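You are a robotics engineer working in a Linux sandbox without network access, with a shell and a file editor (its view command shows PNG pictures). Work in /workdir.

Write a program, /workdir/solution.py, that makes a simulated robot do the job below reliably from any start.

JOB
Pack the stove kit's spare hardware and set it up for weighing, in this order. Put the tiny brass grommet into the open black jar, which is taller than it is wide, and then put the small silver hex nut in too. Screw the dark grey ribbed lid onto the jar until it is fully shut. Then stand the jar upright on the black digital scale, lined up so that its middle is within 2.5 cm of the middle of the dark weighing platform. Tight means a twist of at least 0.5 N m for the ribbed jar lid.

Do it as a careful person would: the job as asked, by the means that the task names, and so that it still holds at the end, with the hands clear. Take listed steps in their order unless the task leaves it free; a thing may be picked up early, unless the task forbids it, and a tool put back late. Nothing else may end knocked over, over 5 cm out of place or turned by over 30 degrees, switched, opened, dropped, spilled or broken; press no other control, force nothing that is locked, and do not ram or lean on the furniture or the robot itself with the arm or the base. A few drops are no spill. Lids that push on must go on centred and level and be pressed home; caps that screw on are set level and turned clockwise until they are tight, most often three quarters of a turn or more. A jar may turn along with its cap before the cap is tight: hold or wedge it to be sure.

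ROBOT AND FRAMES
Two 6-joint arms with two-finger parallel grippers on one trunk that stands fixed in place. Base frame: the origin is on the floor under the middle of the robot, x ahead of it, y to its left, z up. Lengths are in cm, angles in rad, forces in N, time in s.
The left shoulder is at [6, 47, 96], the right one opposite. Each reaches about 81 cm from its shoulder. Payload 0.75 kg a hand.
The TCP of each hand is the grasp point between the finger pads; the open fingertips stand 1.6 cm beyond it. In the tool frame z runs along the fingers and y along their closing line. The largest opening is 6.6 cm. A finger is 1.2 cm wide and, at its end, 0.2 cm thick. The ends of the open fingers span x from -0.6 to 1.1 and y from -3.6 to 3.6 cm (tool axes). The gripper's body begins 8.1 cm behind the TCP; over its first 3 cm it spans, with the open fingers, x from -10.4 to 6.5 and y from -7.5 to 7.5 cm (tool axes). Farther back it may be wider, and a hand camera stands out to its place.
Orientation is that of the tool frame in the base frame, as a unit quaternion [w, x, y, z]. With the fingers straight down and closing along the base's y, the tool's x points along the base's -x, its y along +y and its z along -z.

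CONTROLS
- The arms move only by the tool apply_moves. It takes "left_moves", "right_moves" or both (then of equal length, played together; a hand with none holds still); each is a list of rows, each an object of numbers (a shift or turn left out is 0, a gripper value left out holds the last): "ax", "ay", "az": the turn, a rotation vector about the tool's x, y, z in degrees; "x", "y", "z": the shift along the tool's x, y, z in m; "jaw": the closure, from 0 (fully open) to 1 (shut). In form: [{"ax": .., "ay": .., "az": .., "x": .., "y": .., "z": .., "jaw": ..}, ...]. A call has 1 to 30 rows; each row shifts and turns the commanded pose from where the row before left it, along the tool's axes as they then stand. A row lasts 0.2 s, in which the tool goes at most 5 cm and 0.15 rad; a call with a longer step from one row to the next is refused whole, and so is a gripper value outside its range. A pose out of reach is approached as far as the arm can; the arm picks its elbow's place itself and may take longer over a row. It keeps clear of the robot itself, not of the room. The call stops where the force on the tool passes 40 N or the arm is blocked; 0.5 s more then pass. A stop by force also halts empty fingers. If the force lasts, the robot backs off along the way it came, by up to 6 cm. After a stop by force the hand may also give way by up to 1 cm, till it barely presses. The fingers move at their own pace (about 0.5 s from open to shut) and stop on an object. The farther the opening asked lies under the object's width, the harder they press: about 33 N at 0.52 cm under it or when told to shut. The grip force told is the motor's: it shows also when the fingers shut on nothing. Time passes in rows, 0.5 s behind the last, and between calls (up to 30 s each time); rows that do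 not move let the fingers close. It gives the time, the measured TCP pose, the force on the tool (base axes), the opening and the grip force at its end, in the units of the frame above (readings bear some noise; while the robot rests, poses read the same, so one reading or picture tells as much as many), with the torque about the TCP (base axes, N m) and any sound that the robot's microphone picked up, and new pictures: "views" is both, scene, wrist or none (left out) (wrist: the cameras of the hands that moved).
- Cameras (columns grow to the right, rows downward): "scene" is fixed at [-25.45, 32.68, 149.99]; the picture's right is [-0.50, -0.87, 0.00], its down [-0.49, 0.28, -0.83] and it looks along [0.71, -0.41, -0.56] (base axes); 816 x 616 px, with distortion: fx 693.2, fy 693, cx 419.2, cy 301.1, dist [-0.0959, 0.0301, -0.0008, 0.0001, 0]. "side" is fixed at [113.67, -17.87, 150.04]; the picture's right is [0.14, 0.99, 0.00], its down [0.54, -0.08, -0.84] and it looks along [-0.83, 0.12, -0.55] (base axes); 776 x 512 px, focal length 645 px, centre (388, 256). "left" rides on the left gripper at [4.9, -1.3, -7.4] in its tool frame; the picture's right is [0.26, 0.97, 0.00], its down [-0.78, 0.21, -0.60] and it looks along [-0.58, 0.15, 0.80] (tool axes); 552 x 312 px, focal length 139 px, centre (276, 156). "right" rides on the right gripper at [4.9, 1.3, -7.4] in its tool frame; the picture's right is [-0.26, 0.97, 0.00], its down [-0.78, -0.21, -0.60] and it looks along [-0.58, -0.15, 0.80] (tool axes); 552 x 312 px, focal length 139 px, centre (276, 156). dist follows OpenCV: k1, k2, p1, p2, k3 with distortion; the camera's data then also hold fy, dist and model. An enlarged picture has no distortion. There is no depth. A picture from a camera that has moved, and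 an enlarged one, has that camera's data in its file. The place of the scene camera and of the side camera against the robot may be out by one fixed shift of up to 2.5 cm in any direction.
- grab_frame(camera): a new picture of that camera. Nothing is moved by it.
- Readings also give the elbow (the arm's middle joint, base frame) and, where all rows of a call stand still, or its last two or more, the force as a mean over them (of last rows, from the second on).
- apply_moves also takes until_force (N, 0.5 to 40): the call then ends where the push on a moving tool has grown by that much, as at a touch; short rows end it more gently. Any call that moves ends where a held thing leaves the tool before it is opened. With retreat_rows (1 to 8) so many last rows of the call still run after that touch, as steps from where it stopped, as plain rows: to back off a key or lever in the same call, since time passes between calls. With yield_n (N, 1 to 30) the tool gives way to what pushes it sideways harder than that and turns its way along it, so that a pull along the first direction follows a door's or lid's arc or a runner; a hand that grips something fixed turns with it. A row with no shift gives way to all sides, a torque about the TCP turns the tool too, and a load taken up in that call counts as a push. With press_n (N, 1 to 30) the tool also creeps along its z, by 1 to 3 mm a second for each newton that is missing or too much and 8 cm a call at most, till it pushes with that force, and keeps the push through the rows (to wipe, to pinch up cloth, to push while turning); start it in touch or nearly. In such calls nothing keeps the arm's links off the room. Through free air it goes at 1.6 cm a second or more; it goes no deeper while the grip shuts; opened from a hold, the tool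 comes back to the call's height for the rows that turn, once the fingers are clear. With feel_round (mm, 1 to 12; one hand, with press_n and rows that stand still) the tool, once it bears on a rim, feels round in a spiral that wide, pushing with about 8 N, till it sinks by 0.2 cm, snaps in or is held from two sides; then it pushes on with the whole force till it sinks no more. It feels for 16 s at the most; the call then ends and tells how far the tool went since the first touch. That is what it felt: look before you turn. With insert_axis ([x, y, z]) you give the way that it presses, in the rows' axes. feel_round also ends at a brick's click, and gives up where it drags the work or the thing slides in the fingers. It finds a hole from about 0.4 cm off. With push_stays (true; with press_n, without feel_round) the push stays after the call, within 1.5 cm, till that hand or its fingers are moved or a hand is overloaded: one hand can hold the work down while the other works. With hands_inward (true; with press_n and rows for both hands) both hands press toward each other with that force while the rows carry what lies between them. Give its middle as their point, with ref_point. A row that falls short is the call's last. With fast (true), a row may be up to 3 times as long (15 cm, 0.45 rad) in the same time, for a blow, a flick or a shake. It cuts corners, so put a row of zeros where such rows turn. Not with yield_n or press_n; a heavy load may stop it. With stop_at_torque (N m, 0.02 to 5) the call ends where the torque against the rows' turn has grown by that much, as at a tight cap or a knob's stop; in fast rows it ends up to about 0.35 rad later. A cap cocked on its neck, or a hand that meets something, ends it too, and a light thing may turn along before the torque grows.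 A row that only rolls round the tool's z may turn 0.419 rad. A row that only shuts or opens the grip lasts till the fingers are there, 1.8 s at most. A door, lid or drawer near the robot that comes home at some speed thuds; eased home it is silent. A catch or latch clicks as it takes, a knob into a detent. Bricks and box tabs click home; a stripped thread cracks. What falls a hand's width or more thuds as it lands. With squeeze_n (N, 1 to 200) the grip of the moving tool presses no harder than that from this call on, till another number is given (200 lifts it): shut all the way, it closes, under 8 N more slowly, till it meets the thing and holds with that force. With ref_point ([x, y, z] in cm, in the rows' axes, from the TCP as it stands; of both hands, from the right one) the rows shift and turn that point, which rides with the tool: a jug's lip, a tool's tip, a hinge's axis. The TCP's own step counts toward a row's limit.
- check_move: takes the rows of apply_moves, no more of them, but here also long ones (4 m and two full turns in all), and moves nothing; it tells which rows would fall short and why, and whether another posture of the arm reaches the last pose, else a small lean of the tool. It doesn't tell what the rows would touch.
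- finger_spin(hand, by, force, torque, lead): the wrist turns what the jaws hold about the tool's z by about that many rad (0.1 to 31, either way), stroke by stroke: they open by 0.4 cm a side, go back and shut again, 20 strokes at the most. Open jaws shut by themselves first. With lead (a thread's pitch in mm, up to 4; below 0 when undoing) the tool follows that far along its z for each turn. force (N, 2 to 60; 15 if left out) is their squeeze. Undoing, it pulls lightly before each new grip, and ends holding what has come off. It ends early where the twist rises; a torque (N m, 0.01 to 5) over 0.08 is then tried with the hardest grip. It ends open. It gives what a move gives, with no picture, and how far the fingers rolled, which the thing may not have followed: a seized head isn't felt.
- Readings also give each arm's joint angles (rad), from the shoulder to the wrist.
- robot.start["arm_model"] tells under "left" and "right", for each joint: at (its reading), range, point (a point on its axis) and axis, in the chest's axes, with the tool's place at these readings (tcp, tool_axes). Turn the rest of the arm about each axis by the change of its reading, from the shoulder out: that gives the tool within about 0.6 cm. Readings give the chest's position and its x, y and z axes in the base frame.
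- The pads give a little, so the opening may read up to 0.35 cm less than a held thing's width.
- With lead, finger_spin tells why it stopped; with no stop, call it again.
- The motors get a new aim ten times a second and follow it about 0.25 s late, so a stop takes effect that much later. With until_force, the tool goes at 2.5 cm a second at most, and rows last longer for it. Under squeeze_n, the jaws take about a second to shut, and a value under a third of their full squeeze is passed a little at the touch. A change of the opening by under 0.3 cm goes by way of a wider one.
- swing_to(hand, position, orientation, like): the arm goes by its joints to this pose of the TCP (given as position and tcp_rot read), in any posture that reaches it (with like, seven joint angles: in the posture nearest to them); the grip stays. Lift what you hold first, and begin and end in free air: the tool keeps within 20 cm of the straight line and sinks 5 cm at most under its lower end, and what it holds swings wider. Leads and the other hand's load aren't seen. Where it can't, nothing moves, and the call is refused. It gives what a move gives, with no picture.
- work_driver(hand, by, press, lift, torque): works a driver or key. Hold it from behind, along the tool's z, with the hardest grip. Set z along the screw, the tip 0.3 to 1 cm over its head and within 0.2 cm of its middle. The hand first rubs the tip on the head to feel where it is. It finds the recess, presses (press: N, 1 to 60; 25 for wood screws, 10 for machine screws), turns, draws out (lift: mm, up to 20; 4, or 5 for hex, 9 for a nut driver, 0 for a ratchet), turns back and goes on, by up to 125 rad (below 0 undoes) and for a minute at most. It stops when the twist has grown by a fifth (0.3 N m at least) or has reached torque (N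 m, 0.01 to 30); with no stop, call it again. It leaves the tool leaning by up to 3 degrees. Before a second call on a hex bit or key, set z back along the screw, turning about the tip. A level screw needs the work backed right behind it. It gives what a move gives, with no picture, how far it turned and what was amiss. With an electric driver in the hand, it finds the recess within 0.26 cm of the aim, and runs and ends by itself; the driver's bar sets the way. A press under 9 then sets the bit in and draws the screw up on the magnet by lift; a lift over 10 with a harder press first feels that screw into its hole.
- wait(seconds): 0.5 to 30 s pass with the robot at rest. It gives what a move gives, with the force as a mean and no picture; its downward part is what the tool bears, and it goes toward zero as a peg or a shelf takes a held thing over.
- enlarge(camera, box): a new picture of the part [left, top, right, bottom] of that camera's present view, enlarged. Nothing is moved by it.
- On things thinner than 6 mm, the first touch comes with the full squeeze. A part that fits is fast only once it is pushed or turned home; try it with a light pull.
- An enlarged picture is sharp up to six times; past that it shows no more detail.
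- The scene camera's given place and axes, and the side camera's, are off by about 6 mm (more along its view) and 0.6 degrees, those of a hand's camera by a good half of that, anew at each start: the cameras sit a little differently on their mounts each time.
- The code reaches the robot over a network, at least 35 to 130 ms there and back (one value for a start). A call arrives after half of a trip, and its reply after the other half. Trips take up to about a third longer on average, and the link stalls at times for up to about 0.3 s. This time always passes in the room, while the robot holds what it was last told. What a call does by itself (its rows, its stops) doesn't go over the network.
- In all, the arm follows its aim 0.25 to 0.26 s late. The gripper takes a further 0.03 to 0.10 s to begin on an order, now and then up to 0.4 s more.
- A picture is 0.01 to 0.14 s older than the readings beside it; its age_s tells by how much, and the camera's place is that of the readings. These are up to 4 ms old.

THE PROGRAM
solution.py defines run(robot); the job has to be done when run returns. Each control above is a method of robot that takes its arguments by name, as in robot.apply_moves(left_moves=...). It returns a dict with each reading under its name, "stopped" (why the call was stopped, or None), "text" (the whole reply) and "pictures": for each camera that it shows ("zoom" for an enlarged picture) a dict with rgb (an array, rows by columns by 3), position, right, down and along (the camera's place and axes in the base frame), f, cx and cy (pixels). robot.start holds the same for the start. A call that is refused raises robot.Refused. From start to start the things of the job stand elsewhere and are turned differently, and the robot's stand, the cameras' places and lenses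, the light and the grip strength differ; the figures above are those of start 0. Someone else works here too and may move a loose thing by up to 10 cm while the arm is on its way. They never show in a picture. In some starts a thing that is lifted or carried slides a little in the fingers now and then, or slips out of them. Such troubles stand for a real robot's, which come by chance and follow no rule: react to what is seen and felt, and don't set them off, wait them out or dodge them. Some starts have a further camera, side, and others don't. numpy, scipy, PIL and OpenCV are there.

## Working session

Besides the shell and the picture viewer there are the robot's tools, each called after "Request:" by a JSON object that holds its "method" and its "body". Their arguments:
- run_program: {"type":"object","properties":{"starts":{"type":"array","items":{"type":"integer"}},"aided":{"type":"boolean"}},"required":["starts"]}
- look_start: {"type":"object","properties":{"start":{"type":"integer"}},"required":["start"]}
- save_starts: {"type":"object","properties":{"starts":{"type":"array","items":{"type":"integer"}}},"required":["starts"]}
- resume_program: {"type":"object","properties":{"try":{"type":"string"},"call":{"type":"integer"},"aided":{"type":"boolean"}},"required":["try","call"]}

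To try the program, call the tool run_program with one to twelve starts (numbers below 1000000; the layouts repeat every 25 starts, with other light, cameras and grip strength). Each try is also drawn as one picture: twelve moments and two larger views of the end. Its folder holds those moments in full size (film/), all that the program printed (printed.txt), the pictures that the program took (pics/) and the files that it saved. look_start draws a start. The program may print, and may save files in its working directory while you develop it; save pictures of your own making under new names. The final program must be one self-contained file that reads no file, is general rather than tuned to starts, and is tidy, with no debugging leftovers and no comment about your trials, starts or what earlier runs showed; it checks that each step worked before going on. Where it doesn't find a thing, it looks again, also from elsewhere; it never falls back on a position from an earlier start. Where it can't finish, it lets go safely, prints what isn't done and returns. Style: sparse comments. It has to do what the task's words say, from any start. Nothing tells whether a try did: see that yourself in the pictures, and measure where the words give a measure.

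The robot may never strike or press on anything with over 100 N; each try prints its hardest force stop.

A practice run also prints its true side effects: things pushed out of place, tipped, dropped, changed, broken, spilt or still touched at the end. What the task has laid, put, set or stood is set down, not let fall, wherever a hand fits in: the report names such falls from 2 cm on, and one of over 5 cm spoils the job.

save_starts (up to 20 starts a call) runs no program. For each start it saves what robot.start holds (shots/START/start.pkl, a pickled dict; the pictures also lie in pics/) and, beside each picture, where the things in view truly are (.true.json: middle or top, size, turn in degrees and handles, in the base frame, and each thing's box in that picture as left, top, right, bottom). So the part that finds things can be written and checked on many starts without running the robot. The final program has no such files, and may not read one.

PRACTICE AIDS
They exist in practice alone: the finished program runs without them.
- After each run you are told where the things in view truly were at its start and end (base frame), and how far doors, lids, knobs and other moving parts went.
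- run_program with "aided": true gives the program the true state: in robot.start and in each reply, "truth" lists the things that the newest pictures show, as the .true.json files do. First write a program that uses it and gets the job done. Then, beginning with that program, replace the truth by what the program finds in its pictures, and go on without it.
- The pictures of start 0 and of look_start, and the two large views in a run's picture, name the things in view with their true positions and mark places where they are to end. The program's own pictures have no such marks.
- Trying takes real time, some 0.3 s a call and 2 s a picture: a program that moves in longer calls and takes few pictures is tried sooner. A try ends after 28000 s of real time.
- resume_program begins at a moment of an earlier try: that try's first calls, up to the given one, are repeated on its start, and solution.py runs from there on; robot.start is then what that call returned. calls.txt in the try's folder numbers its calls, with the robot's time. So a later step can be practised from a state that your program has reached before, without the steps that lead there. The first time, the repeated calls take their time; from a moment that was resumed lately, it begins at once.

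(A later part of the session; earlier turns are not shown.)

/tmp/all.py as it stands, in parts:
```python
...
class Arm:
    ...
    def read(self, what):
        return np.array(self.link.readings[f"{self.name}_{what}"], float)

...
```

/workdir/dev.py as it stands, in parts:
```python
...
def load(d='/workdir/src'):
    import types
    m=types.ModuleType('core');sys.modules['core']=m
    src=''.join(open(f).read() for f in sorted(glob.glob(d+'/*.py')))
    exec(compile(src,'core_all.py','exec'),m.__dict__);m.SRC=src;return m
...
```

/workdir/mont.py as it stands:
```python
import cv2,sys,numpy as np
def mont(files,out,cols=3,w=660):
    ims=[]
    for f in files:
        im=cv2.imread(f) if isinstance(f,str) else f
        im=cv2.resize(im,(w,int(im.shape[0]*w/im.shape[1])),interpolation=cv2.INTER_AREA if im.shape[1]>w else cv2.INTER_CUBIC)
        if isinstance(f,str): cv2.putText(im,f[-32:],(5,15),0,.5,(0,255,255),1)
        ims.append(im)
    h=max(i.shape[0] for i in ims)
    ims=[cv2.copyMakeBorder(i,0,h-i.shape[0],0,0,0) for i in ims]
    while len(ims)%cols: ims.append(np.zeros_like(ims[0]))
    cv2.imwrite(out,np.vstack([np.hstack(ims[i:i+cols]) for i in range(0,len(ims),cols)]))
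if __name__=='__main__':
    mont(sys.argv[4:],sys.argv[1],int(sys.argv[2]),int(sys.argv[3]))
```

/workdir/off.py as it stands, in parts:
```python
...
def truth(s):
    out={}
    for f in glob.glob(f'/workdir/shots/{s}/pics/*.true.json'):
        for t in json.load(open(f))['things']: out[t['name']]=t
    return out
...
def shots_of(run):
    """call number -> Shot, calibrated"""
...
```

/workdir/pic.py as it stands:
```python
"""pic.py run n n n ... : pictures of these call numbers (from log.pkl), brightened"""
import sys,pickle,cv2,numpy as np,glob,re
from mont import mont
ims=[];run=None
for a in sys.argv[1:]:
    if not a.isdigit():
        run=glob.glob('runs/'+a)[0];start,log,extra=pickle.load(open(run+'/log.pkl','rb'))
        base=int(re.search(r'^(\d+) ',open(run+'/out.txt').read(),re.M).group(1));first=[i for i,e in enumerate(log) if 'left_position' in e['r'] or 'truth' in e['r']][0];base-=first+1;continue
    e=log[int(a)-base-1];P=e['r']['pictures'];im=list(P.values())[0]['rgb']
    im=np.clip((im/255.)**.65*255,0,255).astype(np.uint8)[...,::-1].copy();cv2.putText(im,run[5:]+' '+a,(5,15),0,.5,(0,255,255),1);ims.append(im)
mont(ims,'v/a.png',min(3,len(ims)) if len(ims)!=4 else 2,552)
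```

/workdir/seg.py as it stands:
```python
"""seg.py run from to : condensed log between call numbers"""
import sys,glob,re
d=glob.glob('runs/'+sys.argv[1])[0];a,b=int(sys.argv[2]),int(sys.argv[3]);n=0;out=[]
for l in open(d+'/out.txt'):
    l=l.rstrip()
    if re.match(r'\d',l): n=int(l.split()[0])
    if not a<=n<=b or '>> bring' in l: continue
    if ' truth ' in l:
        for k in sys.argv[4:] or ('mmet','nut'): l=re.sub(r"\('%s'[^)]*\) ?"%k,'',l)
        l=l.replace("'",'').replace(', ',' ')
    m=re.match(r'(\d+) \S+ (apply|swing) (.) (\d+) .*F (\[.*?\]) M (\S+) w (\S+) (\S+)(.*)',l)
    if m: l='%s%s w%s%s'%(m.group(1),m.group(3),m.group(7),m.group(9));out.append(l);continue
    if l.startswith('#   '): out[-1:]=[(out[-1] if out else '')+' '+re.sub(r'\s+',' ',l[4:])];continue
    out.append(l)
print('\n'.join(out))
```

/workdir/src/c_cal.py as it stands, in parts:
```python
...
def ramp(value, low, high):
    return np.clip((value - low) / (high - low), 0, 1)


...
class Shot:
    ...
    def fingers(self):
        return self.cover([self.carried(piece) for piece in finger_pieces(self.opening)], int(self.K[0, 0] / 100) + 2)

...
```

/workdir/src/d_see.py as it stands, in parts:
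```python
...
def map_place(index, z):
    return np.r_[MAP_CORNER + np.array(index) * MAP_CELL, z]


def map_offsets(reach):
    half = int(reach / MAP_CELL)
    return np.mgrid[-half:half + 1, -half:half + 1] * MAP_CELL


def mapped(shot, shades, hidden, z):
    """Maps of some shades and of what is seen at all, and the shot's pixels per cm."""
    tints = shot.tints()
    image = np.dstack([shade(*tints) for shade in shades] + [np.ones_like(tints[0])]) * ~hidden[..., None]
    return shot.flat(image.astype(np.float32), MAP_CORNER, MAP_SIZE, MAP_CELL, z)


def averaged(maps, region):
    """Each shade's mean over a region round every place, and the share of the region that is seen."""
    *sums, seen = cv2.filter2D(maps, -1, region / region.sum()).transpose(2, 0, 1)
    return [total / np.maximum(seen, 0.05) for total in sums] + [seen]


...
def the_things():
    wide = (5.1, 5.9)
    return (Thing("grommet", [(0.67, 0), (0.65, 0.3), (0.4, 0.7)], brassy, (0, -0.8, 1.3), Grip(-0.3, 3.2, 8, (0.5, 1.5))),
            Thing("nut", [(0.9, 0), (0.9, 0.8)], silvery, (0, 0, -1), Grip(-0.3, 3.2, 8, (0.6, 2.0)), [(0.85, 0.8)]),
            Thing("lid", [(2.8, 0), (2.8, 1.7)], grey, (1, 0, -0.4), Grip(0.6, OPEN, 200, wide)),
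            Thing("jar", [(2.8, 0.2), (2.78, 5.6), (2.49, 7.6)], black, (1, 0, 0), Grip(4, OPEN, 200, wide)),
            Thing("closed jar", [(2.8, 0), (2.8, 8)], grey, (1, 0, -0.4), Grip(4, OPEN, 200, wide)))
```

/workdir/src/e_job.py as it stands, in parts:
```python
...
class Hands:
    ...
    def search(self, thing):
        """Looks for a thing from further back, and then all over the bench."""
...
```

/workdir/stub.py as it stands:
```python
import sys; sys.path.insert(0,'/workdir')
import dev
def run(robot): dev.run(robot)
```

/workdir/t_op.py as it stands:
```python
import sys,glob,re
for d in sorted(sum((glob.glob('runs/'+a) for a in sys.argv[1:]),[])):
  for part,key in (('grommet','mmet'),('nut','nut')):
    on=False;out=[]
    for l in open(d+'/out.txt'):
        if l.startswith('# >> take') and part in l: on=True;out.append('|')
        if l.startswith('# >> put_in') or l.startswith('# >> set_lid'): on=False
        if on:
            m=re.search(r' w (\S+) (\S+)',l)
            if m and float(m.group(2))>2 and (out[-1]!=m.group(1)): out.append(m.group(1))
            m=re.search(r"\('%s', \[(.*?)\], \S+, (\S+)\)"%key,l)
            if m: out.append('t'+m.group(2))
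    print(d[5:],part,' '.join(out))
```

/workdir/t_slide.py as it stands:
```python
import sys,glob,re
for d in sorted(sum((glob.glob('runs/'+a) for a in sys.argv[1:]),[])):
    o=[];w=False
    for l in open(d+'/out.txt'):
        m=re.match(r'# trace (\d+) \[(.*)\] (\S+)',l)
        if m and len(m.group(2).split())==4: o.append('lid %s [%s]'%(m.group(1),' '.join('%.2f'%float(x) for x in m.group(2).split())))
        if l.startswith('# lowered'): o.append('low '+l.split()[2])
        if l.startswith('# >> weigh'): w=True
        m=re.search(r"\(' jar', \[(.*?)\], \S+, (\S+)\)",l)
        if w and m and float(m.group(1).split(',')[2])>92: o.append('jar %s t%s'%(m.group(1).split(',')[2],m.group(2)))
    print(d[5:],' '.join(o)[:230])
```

```bash
cd /workdir && python3 seg.py 021_start12 54 78 lid jar | cut -c1-200 | grep -v "cand lid\|cand jar"; sed -n '/^57 /,/^60 /p' runs/021_start12/out.txt | grep -v "^#" | cut -c1-130;  python3 seg.py 021_start51 84 100 lid mmet | cut -c1-200| grep -v "cand lid\|cand jar"; python3 t_op.py '021*' | sort -k2,2 -s; python3 t_slide.py '021*'
```

```text
54 truth (mmet [36.1 37.6 86.4] -47.0 0) ( jar [32.3 16.9 89.8] 93.0 0) (nut [28.2 11.3 86.4] 171.0 0) ( lid [43.0 3.0 86.8] -90.0 0)
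# trace 55 [ 0.06  -0.032 -0.06 ] 0.929
# >> take left grommet [35.98 37.59 87.44] R(yaw -0.30 tilt 0.00)
56l w3.18 miss [-0.08 -0.03 -0.19] 0.003 h 1.491 q5 0.897
57l w1.21
58l w1.2 miss [-0.04 -0.09 0. ] 0.002 h 2.497 q5 0.935
# >> into_jar left
# >> over_jar left 5
59l w0.0 !! stopped in row 5 (left hand): the held thing left the tool; the commanded pose is now the measured one
60l w0.0
# PRINT Trouble: the left arm was stopped (stopped in row 5 (left hand): the held thing left the tool; the commanded pose is now the measured one).
# >> recover
61l w0.61
62l w0.61 miss [ 0.16 -0.02 0.11] 0.005 h 12.892 q5 1.293
# >> put_in grommet
# >> pick left grommet
63l w6.61
64l w6.61 miss [-0.01 0.04 0.01] 0.002 h 11.092 q5 1.23
65 truth (mmet [36.0 40.1 86.5] 84.0 103) ( jar [32.3 16.9 89.8] 93.0 0) (nut [28.2 11.3 86.4] 171.0 0) ( lid [43.0 3.0 86.8] -90.0 0)
# cand grommet [35.6 40.2] 0.70 [67.2 48.2] 0.00
# trace 66 [-0.039  0.082 -0.001] 0.68
67l w6.61 miss [-0.04 -0.08 0.1 ] 0.002 h 12.897 q5 1.293
68l w6.61 miss [-0.08 -0.1 0.09] 0.005 h 11.012 q5 1.229
69 truth (mmet [36.0 40.1 86.5] 84.0 103) ( jar [32.3 16.9 89.8] 93.0 0) (nut [28.2 11.3 86.4] 171.0 0) ( lid [43.0 3.0 86.8] -90.0 0)
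# cand grommet [35.6 40.2] 0.69 [67.8 50.4] 0.09
# trace 70 [-0.051  0.052  0.   ] 0.69
71l w3.17
72l w3.17 miss [ 0.15 0.02 -0.03] 0.005 h 3.032 q5 0.942
73l w3.17
74l w3.17 settled [ 0.05 -0.02 0.07] 0.005
# >> confirm left grommet
75 truth (mmet [36.0 40.1 86.5] 84.0 103) ( jar [32.3 16.9 89.8] 93.0 0) (nut [28.2 11.3 86.4] 171.0 0) ( lid [43.0 3.0 86.8] -90.0 0)
# trace 76 [ 0.081 -0.032  0.001] 0.74
# >> take left grommet [35.84 40.19 87.44] R(yaw -0.22 tilt 0.00)
77l w3.17 miss [-0.13 0.01 -0.23] 0.001 h 1.525 q5 0.894
78l w3.17 miss [-0.24 -0. -0.24] 0.007 h 1.619 q5 0.89
57 106.8 apply l 2  [36.68, 37.56, 87.62] F [-5.2, 3.2, 0.2] M -0.07 w 1.21 7.8
58 108.4 apply l 5  [36.54, 37.57, 88.62] F [0.3, -0.6, -1.8] M -0.04 w 1.2 7.7
59 109.8 apply l 7  [36.82, 37.63, 95.24] F [2.0, 0.3, 5.9] M 0.0 w 0.0 19.1 !! stopped in row 5 (left hand): the held thing left 
60 110.6 swing l 0  [36.81, 37.7, 95.18] F [1.5, 1.2, -2.0] M 0.01 w 0.0 19.1
84l w3.18 miss [ 0.11 -0.04 -0.15] 0.006 h 3.247 q5 1.175 settled [ 0.11 -0.04 -0.15] 0.006
# >> confirm left nut
85 truth ( jar [33.3 11.6 89.8] 14.0 0) (nut [26.0 7.6 86.4] 92.0 0) ( lid [43.0 8.0 86.8] -90.0 0)
# trace 86 [ 0.047 -0.117  0.005] 0.989
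# >> take left nut [26.4   7.71 87.57] R(yaw 0.10 tilt 0.00)
87l w3.21 miss [-0.05 0.15 -0.17] 0.004 h 1.473 q5 1.134
88l w1.82
89l w1.82 miss [-0.05 -0.01 0.08] 0.004 h 2.425 q5 1.162
# >> into_jar left
# >> over_jar left 5
90l w1.76 miss [-0.07 -0.1 0.18] 0.002 h 12.824 q5 1.468
91l w0.0 !! heard: thud stopped in row 15 (left hand): the held thing left the tool; the commanded pose is now the measured one
92l w0.0
# PRINT Trouble: the left arm was stopped (stopped in row 15 (left hand): the held thing left the tool; the commanded pose is now the measured one).
# >> recover
93l w0.6
94l w0.6 miss [ 0.02 -0.02 -0.02] 0.002 h 13.02 q5 1.59
# >> search nut
95l w0.6 miss [-0.16 0.07 0.05] 0.002 h 18.947 q5 1.651
96 truth ( jar [32.9 12.0 89.8] 11.0 0) (nut [34.8 5.2 86.4] -13.0 0) ( lid [43.0 8.0 86.8] -90.0 0)
# cand nut [34.8  5.2] 0.68 [47.8 24.8] 0.16
# trace 97 [ 0.054 -0.082  0.001] 1.0
# PRINT Trouble: the nut lies on the bench.
# >> recover
98l w1.19
# >> put_in nut
# >> pick left nut
99l w6.55
100l w6.55 miss [0.01 0.01 0.19] 0.004 h 10.909 q5 1.571
021_start1 grommet | 1.24 t3 1.24 t3 1.24 t3 t0 t0
021_start12 grommet | 1.21 1.2 0.0 | 1.23 1.17 t104 1.17 t104 1.17 t104 t103 t103
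021_start26 grommet | 1.21 1.23 1.22 t13 1.22 t13 1.22 t13 t180 t180
021_start37 grommet | 1.2 t2 1.2 t2 1.2 t2 t0 t0
021_start40 grommet | 1.21 t4 1.21 t2 1.21 t2 t0 t0
021_start43 grommet | 1.21 1.2 t7 1.2 t7 1.18 t13 t0 t0
021_start48 grommet | 1.24 1.23 t1 1.23 t1 1.23 t1 t0 t0
021_start51 grommet | 1.23 t3 1.23 t3 1.23 t3 t180 t180
021_start54 grommet | 1.22 1.12 t2 1.12 t2 1.12 t2 t0 t0
021_start62 grommet | 1.21 t5 1.21 t5 1.21 t5 t0 t0
021_start1 nut | 1.82 t0 1.82 t0 1.82 t0 t35 t35
021_start12 nut | 1.84 t0 1.84 t0 1.84 t0 t90 t90
021_start26 nut | 1.85 1.77 t0 1.77 t0 1.77 t0 t0 t0
021_start37 nut | 1.81 t0 1.81 t0 1.81 t0 t0 t0
021_start40 nut | 1.61 t5 1.61 t1 1.61 t1 t180 t180
021_start43 nut | 1.79 t0 1.79 t0 1.79 t0 t90 t90
021_start48 nut | 1.75 t1 1.75 t0 1.75 t1 t0 t0
021_start51 nut | 1.82 1.76 0.0 t0 | 1.79 t0 1.79 t0 1.79 t1 t1 t1
021_start54 nut | 1.77 1.74 t1 1.74 t0 1.74 t1 t48 t48
021_start62 nut | 1.82 t0 1.82 t0 1.8 t0 t180 t180
021_start1 lid 128 [-0.06 0.01 0.06 -0.01] low -0.133
021_start12 lid 150 [0.06 0.01 -0.04 -0.01] low 0.104 jar  101.8 t96 jar  107.9 t96 jar  109.4 t99 jar  103.4 t79 jar  103.4 t105 jar  110.1 t113 jar  110.1 t113 jar  110.1 t113
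021_start26 lid 129 [0.07 0.01 -0.01 -0.01] low 0.083 jar  92.6 t0 low 0.155
021_start37 lid 127 [-0.03 0.02 0.19 0.01] low 0.017 jar  93.2 t1 low 0.291
021_start40 lid 129 [-0.02 0.01 -0.18 -0.01] low 0.188 low 1.138
021_start43 lid 133 [-0.05 0.01 0.07 -0.01] low 0.071 jar  93.0 t0 low -0.108
021_start48 low -0.021 lid 146 [-0.04 0.00 -0.03 -0.01] low -0.019 jar  92.9 t0 low -0.084
021_start51 lid 152 [-0.32 -0.00 0.08 -0.01] low 0.178
021_start54 lid 129 [-0.09 0.02 0.16 0.01] low 0.118 jar  93.2 t2 low 0.356
021_start62 lid 134 [-0.06 0.01 0.10 0.01] low 0.95 lid 145 [0.03 -0.00 0.01 0.03] low -0.084 jar  92.9 t0 low 0.081
```

```bash
cd /workdir && cat > solution.py <<'EOF'
import numpy as np
from scipy.spatial.transform import Rotation
def run(robot):
    r=robot.start;h='left'
    def R(r): w,x,y,z=r[h+'_tcp_rot'];return Rotation.from_quat([x,y,z,w]).as_matrix()
    def go(v,n):
        d=R(r).T@np.array(v)/100/n
        return robot.apply_moves(**{h+'_moves':[dict(x=d[0],y=d[1],z=d[2])]*n+[{},{}]})
    def show(q):
        T=robot.grab_frame(camera=h)['truth'];T=T.get('things',T) if isinstance(T,dict) else T
        for t in T:
            if t['name']=='black parts jar': print(q['time_s'],np.round(R(q).T@(np.array(t['centre'])-q[h+'_position']),1),t['centre'][2],t['tilt'],q[h+'_gripper_width'],q[h+'_grip_force'],q['stopped'] or '')
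    show(r);show(go([0,0,4],3))
    for i in range(24): show(go([0,6*(-1)**i,0],3))
EOF
```

```text
(no output)
```

Request:
{"method": "resume_program", "body": {"try": "021_start12", "call": 260, "aided": true}}

```text
start 12: the program ran to its end; ended at 426 s after 51 calls; force stops 0; side effects: rivet jar/cap is still touched; picture: runs/022_start12/film.png
truly, at the start (base frame, cm): brass grommet middle [36.1, 37.6, 86.4], turned -47.0 degrees; black parts jar middle [32.3, 16.9, 89.8], turned 93.0 degrees; nut middle [28.2, 11.3, 86.4], turned 171.0 degrees; scale platform top [62.2, 14.0, 87.8], turned -90.0 degrees; shallow black cup middle [52.8, 31.6, 87.1], turned -90.0 degrees; aluminium heat sheet middle [59.4, 38.0, 86.1], turned -90.0 degrees; aluminium pot middle [61.1, 31.3, 89.1], turned -90.0 degrees; scale power button middle [54.2, 18.3, 87.6], slid to -0.0 (shut 0.0, open 0.2); sponge middle [54.0, -31.5, 87.6]; small mesh pot stand middle [63.9, 41.8, 88.0], turned -62.0 degrees; scale tare button middle [54.2, 9.7, 87.6], slid to -0.0 (shut 0.0, open 0.2)
truly, at the end (base frame, cm): brass grommet middle [31.6, 19.0, 90.2], turned 86.0 degrees; black parts jar middle [32.0, 17.1, 92.8], turned 85.0 degrees; nut middle [32.2, 15.9, 90.1], turned -10.0 degrees; scale platform top [62.2, 14.0, 87.8], turned -90.0 degrees; ribbed jar lid middle [32.2, 16.8, 96.1], turned 2.0 degrees; scale power button middle [54.2, 18.3, 87.6], slid to -0.0 (shut 0.0, open 0.2); scale tare button middle [54.2, 9.7, 87.6], slid to -0.0 (shut 0.0, open 0.2); shallow black cup middle [52.8, 31.6, 87.1], turned -90.0 degrees; black digital scale middle [60.0, 14.0, 86.9], turned -90.0 degrees; aluminium pot middle [61.1, 31.3,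 89.1], turned -90.0 degrees; aluminium heat sheet middle [59.4, 38.0, 86.1], turned -90.0 degrees; sponge middle [54.0, -31.5, 87.6]; white bottle cap middle [64.0, 0.5, 86.7], turned -90.0 degrees; teaspoon middle [50.5, -15.0, 86.7], turned -87.0 degrees; enamel mug middle [60.0, -12.0, 90.0], turned -120.0 degrees; small mesh pot stand middle [63.9, 41.8, 88.0], turned -62.0 degrees
truly, parts that move: scale power button slides from 0 (shut) to 2 (open) mm: -0 at the start, -0 to -0 on the way, -0 at the end; scale tare button slides from 0 (shut) to 2 (open) mm: -0 at the start, -0 to -0 on the way, -0 at the end; thermometer power button slides from 0 (shut) to 2 (open) mm: -0 at the start, -0 to -0 on the way, -0 at the end; thermometer unit button slides from 0 (shut) to 2 (open) mm: -0 at the start, -0 to -0 on the way, -0 at the end
385.5 [1.2 0.5 2.1] 90.8 0 5.38 25.8 
387.1 [1.2 0.3 2.1] 93.9 1 5.38 25.7 
388.7 [2.2 0.1 3.9] 92.5 6 5.44 26.5 
390.3 [2.4 0.3 4. ] 92.9 6 5.44 26.0 
391.9 [2.1 0.1 3.9] 92.6 6 5.44 26.0 
393.5 [2.3 0.2 4. ] 93.1 6 5.44 26.1 
395.1 [2.1 0.  3.9] 92.5 6 5.44 26.0 
396.7 [2.4 0.3 4. ] 92.9 6 5.44 25.6 
398.4 [2.2 0.  3.9] 92.5 6 5.44 25.8 
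400.0 [2.3 0.2 3.9] 93.0 6 5.44 26.1 
401.6 [2.1 0.1 3.9] 92.6 6 5.44 26.0 
403.2 [2.4 0.2 3.9] 92.9 6 5.44 25.6 
404.8 [2.2 0.  3.9] 92.6 6 5.44 26.2 
406.4 [2.3 0.2 4. ] 92.9 6 5.44 25.5 
408.0 [2.2 0.  3.9] 92.4 7 5.44 26.3 
409.6 [2.4 0.2 4. ] 92.9 6 5.44 26.4 
411.2 [2.2 0.  3.9] 92.5 6 5.44 25.9 
412.8 [2.3 0.2 4. ] 92.9 6 5.44 26.3 
414.4 [2.1 0.1 3.9] 92.4 7 5.44 26.0 
416.0 [2.4 0.2 3.9] 92.8 6 5.44 26.0 
417.7 [2.2 0.  3.9] 92.3 7 5.44 26.0 
419.3 [2.4 0.2 3.9] 92.8 6 5.44 26.1 
420.9 [2.2 0.1 3.8] 92.5 6 5.44 26.2 
422.5 [2.3 0.2 3.9] 93.0 6 5.44 25.4 
424.1 [2.2 0.1 3.9] 92.5 7 5.44 26.8 
425.7 [2.4 0.2 4. ] 92.8 6 5.44 26.2
```

```bash
cd /workdir && cp stub.py solution.py; python3 pic.py 019_start12 248 250 017_start3 276 278 021_start40 254 256
```

```text
(no output)
```

View /workdir/v/a.png

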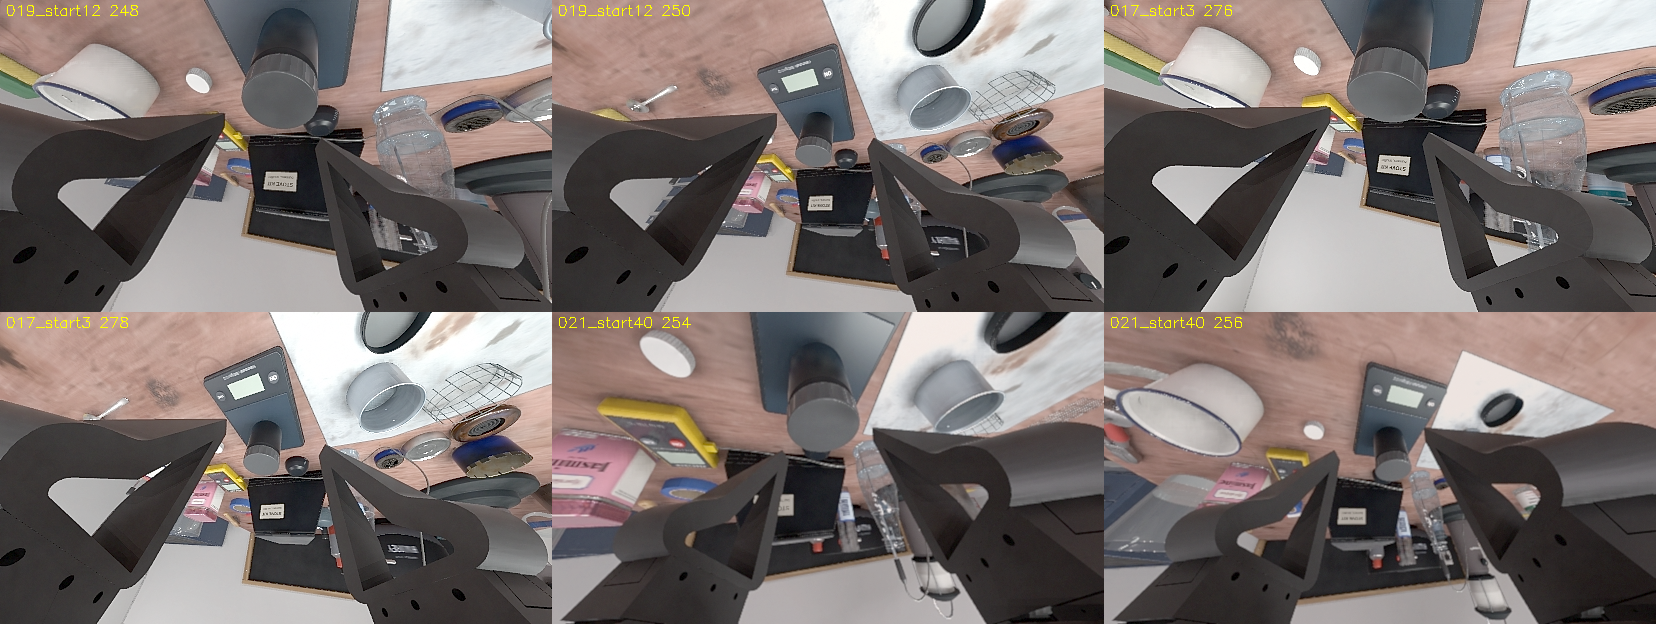

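```bash
cd /workdir && cat > t_sc0.py <<'EOF'
from off import *
data=[]
for d in sorted(glob.glob('runs/01[6-9]*')+glob.glob('runs/021*')):
    try: job,S=shots_of(d[5:])
    except Exception as e: continue
    L=open(d+'/out.txt').read().split('\n');on=False;k=0
    for i,l in enumerate(L):
        if l.startswith('# >> look_at_scale'): on=True
        if on and ' truth ' in l and L[i+1].startswith('# scale True'):
            on=False;n=int(l.split()[0]);j=re.search(r"\(' jar', (\[.*?\]), (\S+), (\S+)\)",l);k+=1
            if k>2: continue
            v=np.array(re.findall(r'-?[\d.]+(?:e-?\d+)?',L[i+1]),float)
            s=S[n];s.arm.link=None
            data.append((d[5:],n,s,v[:3],v[3],eval(j.group(1)) if j else None,job.bench))
pickle.dump(data,open('sc.pkl','wb'));print(len(data))
EOF
python3 t_sc0.py; cat > t_sc.py <<'EOF'
from off import *
from mont import mont
data=pickle.load(open('sc.pkl','rb'))
closed=the_things()[4]
def light(l,r,y): return l
rows=[]
for name,n,s,p,yaw,t,bench in data:
    if t is None or t[2]<91: continue
    hidden=s.fingers();D=np.hypot(*map_offsets(5));disc=D<2.4
    foot=averaged(mapped(s,[light,black],hidden,p[2])[0],disc)
    top=averaged(mapped(s,[light,grey],hidden,p[2]+8)[0],disc)
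    ij=tuple(np.round((p[:2]-MAP_CORNER)/MAP_CELL).astype(int));ij2=(ij[0]-25,ij[1]);ij3=(ij[0]-5,ij[1]+22)
    small=averaged(mapped(s,[light],hidden,p[2])[0],D<.7)[0]
    print(name,'foot %.2f black %.2f top %.2f grey %.2f  plat %.2f %.2f'%(foot[0][ij],foot[1][ij],top[0][ij],top[1][ij],small[ij2],small[ij3]))
EOF
python3 t_sc.py
```

```text
69
016_start4 foot -1.70 black 1.00 top -0.33 grey 1.00  plat -0.68 -0.76
016_start5 foot -1.70 black 1.00 top -0.37 grey 0.99  plat -0.72 -0.82
016_start6 foot -1.83 black 1.00 top -0.33 grey 1.00  plat -0.69 -0.76
017_start14 foot -1.70 black 1.00 top -0.32 grey 0.96  plat -0.67 -0.80
017_start20 foot -1.73 black 1.00 top -0.35 grey 1.00  plat -0.71 -0.80
017_start21 foot -1.79 black 1.00 top -0.38 grey 0.98  plat -0.71 -0.83
017_start23 foot -1.76 black 0.99 top -0.41 grey 1.00  plat -0.74 -0.83
017_start3 foot -1.66 black 1.00 top -0.35 grey 1.00  plat -0.65 -0.78
017_start8 foot -1.73 black 1.00 top -0.35 grey 0.99  plat -0.69 -0.78
017_start9 foot -1.97 black 1.00 top -0.36 grey 1.00  plat -0.54 -0.73
018_start10 foot -1.71 black 1.00 top -0.34 grey 0.96  plat -0.71 -0.77
018_start11 foot -1.77 black 1.00 top -0.41 grey 0.96  plat -0.73 -0.83
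018_start8 foot -1.74 black 1.00 top -0.35 grey 0.99  plat -0.69 -0.79
019_start0 foot -1.69 black 1.00 top -0.37 grey 1.00  plat -0.69 -0.80
019_start12 foot -1.70 black 1.00 top -0.38 grey 0.97  plat -0.72 -0.83
019_start13 foot -1.77 black 1.00 top -0.40 grey 0.95  plat -0.72 -0.87
019_start15 foot -1.86 black 1.00 top -0.34 grey 1.00  plat -0.53 -0.66
019_start16 foot -1.79 black 1.00 top -0.34 grey 1.00  plat -0.69 -0.79
019_start17 foot -1.72 black 1.00 top -0.35 grey 0.88  plat -0.69 -0.81
019_start18 foot -1.75 black 1.00 top -0.41 grey 0.98  plat -0.74 -0.87
019_start19 foot -1.81 black 1.00 top -0.39 grey 1.00  plat -0.74 -0.82
019_start2 foot -1.78 black 1.00 top -0.36 grey 0.98  plat -0.71 -0.84
019_start24 foot -1.74 black 1.00 top -0.38 grey 0.99  plat -0.71 -0.81
019_start7 foot -1.72 black 1.00 top -0.35 grey 0.99  plat -0.67 -0.80
021_start26 foot -1.83 black 1.00 top -0.38 grey 1.00  plat -0.71 -0.81
021_start37 foot -1.68 black 0.99 top -0.38 grey 0.96  plat -0.71 -0.79
021_start40 foot -1.97 black 1.00 top -0.36 grey 1.00  plat -0.58 -0.71
021_start43 foot -1.74 black 1.00 top -0.39 grey 0.93  plat -0.73 -0.86
021_start48 foot -1.68 black 0.99 top -0.34 grey 1.00  plat -0.69 -0.80
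021_start54 foot -1.87 black 1.00 top -0.39 grey 1.00  plat -0.74 -0.84
021_start62 foot -1.79 black 1.00 top -0.38 grey 0.95  plat -0.74 -0.87
```

```bash
cd /workdir && cat > t_sc.py <<'EOF'
from off import *
data=pickle.load(open('sc.pkl','rb'))
closed=the_things()[4]
def pitch(light,r,y): return ramp(light,-1.0,-1.4)
for name,n,s,p,yaw,t,bench in data:
    hidden=s.fingers();D=np.hypot(*map_offsets(4));disc=D<2.7;ring=abs(D-3.3)<.4
    m=mapped(s,[pitch],hidden,p[2])[0]
    score=(averaged(m,disc)[0]-averaged(m,ring)[0]/2)*averaged(mapped(s,[grey],hidden,p[2]+8)[0],disc)[0]
    off=(np.indices(MAP_SIZE).transpose(1,2,0)*MAP_CELL+MAP_CORNER-p[:2])@rot(UP*yaw)[:2,:2]
    score*=(abs(off[...,0]+2.85)<8.15)&(abs(off[...,1])<5.75)
    ij=np.unravel_index(score.argmax(),score.shape);q=map_place(ij,p[2])
    on=t is not None and t[2]>91
    tp=np.array(truth(int(name.split('start')[1])%25)['scale platform']['centre'] if 'centre' in truth(0)['scale platform'] else truth(int(name.split('start')[1])%25)['scale platform']['top'])
    print(name,on,'%.2f'%score.max(),(q-p)[:2],((q-p)-(np.array(t)-tp))[:2] if on else '')
EOF
python3 t_sc.py | sort -k2,2 -s | awk '$2=="True" || $3>0.05'
```

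```text
016_start4 True 0.74 [ 0.  -0.2] [ 0.  -0.3]
016_start5 True 0.72 [ 0. -0.] [ 0.  -0.2]
016_start6 True 0.76 [ 0.4 -0.2] [ 0.2 -0.3]
017_start14 True 0.71 [0.  0.2] [-0.2 -0.1]
017_start20 True 0.69 [ 0.  -0.2] [-0.1 -0.2]
017_start21 True 0.72 [ 0.  -0.2] [-0.1 -0.2]
017_start23 True 0.70 [ 0.  -0.4] [ 0.  -0.3]
017_start3 True 0.72 [ 0.2 -0.2] [-0.1 -0.2]
017_start8 True 0.74 [-0.2 -0.2] [ 0.1 -0.3]
017_start9 True 0.70 [0. 0.] [ 0.  -0.1]
018_start10 True 0.70 [0. 0.] [ 0.1 -0.4]
018_start11 True 0.72 [-0.2  0.2] [-0.1 -0.2]
018_start8 True 0.72 [0.2 0. ] [ 0.2 -0.2]
019_start0 True 0.75 [ 0.  -0.4] [ 0.  -0.3]
019_start12 True 0.68 [0. 0.] [ 0.1 -0.2]
019_start13 True 0.71 [0.  0.2] [-0.1 -0.1]
019_start15 True 0.73 [ 0.  -0.4] [ 0.  -0.3]
019_start16 True 0.75 [0. 0.] [-0.1 -0.3]
019_start17 True 0.68 [0.  0.4] [ 0.  -0.1]
019_start18 True 0.72 [0. 0.] [ 0.1 -0.3]
019_start19 True 0.75 [0. 0.] [0. 0.]
019_start2 True 0.73 [0. 0.] [ 0.  -0.2]
019_start24 True 0.72 [ 0.2 -0. ] [ 0.1 -0.3]
019_start7 True 0.72 [0.2 0. ] [ 0.  -0.2]
021_start26 True 0.74 [ 0.2 -0. ] [ 0.2 -0.1]
021_start37 True 0.67 [-0.2 -0.4] [-0.1 -0.1]
021_start40 True 0.71 [-0.2 -0.2] [0. 0.]
021_start43 True 0.69 [-0.2  0.2] [ 0.  -0.3]
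021_start48 True 0.73 [ 0.  -0.2] [ 0.  -0.4]
021_start54 True 0.72 [ 0.2 -0.2] [-0.1 -0.4]
021_start62 True 0.71 [-0.2  0.2] [-0.1 -0.4]
```

```bash
cd /workdir && python3 - <<'EOF'
import pickle
start,log,extra=pickle.load(open('runs/021_start51/log.pkl','rb'))
for n in (224,225,226,227):
    e=log[n-1];r=e['r'];print(n,r['time_s'],r['left_joint angles'],r['left_moment'],r['left_gripper_width'],[k for k in r if 'reach' in k])
print(log[225]['k'],log[225]['r']['text'][-600:])
print(start['arm_model']['left']['range'])
EOF
grep -l "out of reach" runs/*/out.txt
```

```text
224 338.4 [0.908, 0.333, 0.0, 1.501, 0.007, 1.33, 1.829] [0.54, 0.37, 0.55] 5.49 []
225 340.1 [0.906, 0.333, 0.0, 1.503, 0.009, 1.328, 1.682] [0.37, 0.32, 0.83] 5.49 []
226 341.3 [0.906, 0.333, 0.0, 1.503, 0.009, 1.328, 1.684] [0.24, 0.25, 0.01] 6.63 ['left hand out of reach, approached as far as the arm can']
227 342.1 [0.906, 0.333, 0.0, 1.503, 0.009, 1.328, 1.684] [-0.24, -0.06, 0.07] 6.62 []
{'left_moves': [{'jaw': 0.0}, {}], 'squeeze_n': 200} w 1 (row 1: the arm can't take that pose from this posture; short by 0.0 cm and 0.052 rad)
right_position: [30.84, 12.03, 91.44]
right_tcp_rot: [0.498, -0.472, 0.657, 0.314]
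right_ft_force: [0.1, 0.7, -2.2]
right_mean force: [-0.14, 0.43, -1.43]
right_moment: [-0.23, 0.05, -0.01]
right_gripper_width: 5.49
right_grip_force: 28.0
right_joint angles: [1.166, 0.616, 0.0, 1.66, -0.051, -0.393, -0.019]
right_elbow: [14.59, -26.71, 117.06]
left joints allow a turn about the tool's z of: [4.712, -1.222]
chest position: [0.0, -0.01, 96.02]
chest axes: [[1.0, 0.0, 0.0], [0.0, 1.0, 0.0], [0.0, 0.0, 1.0]]
[[-3.05433, 3.05433], [-1.81514, 1.22173], [0.0, 0.0], [0.03491, 3.10669], [-3.05433, 3.05433], [-1.8326, 2.19911], [-3.05433, 3.05433]]
runs/021_start51/out.txt
```

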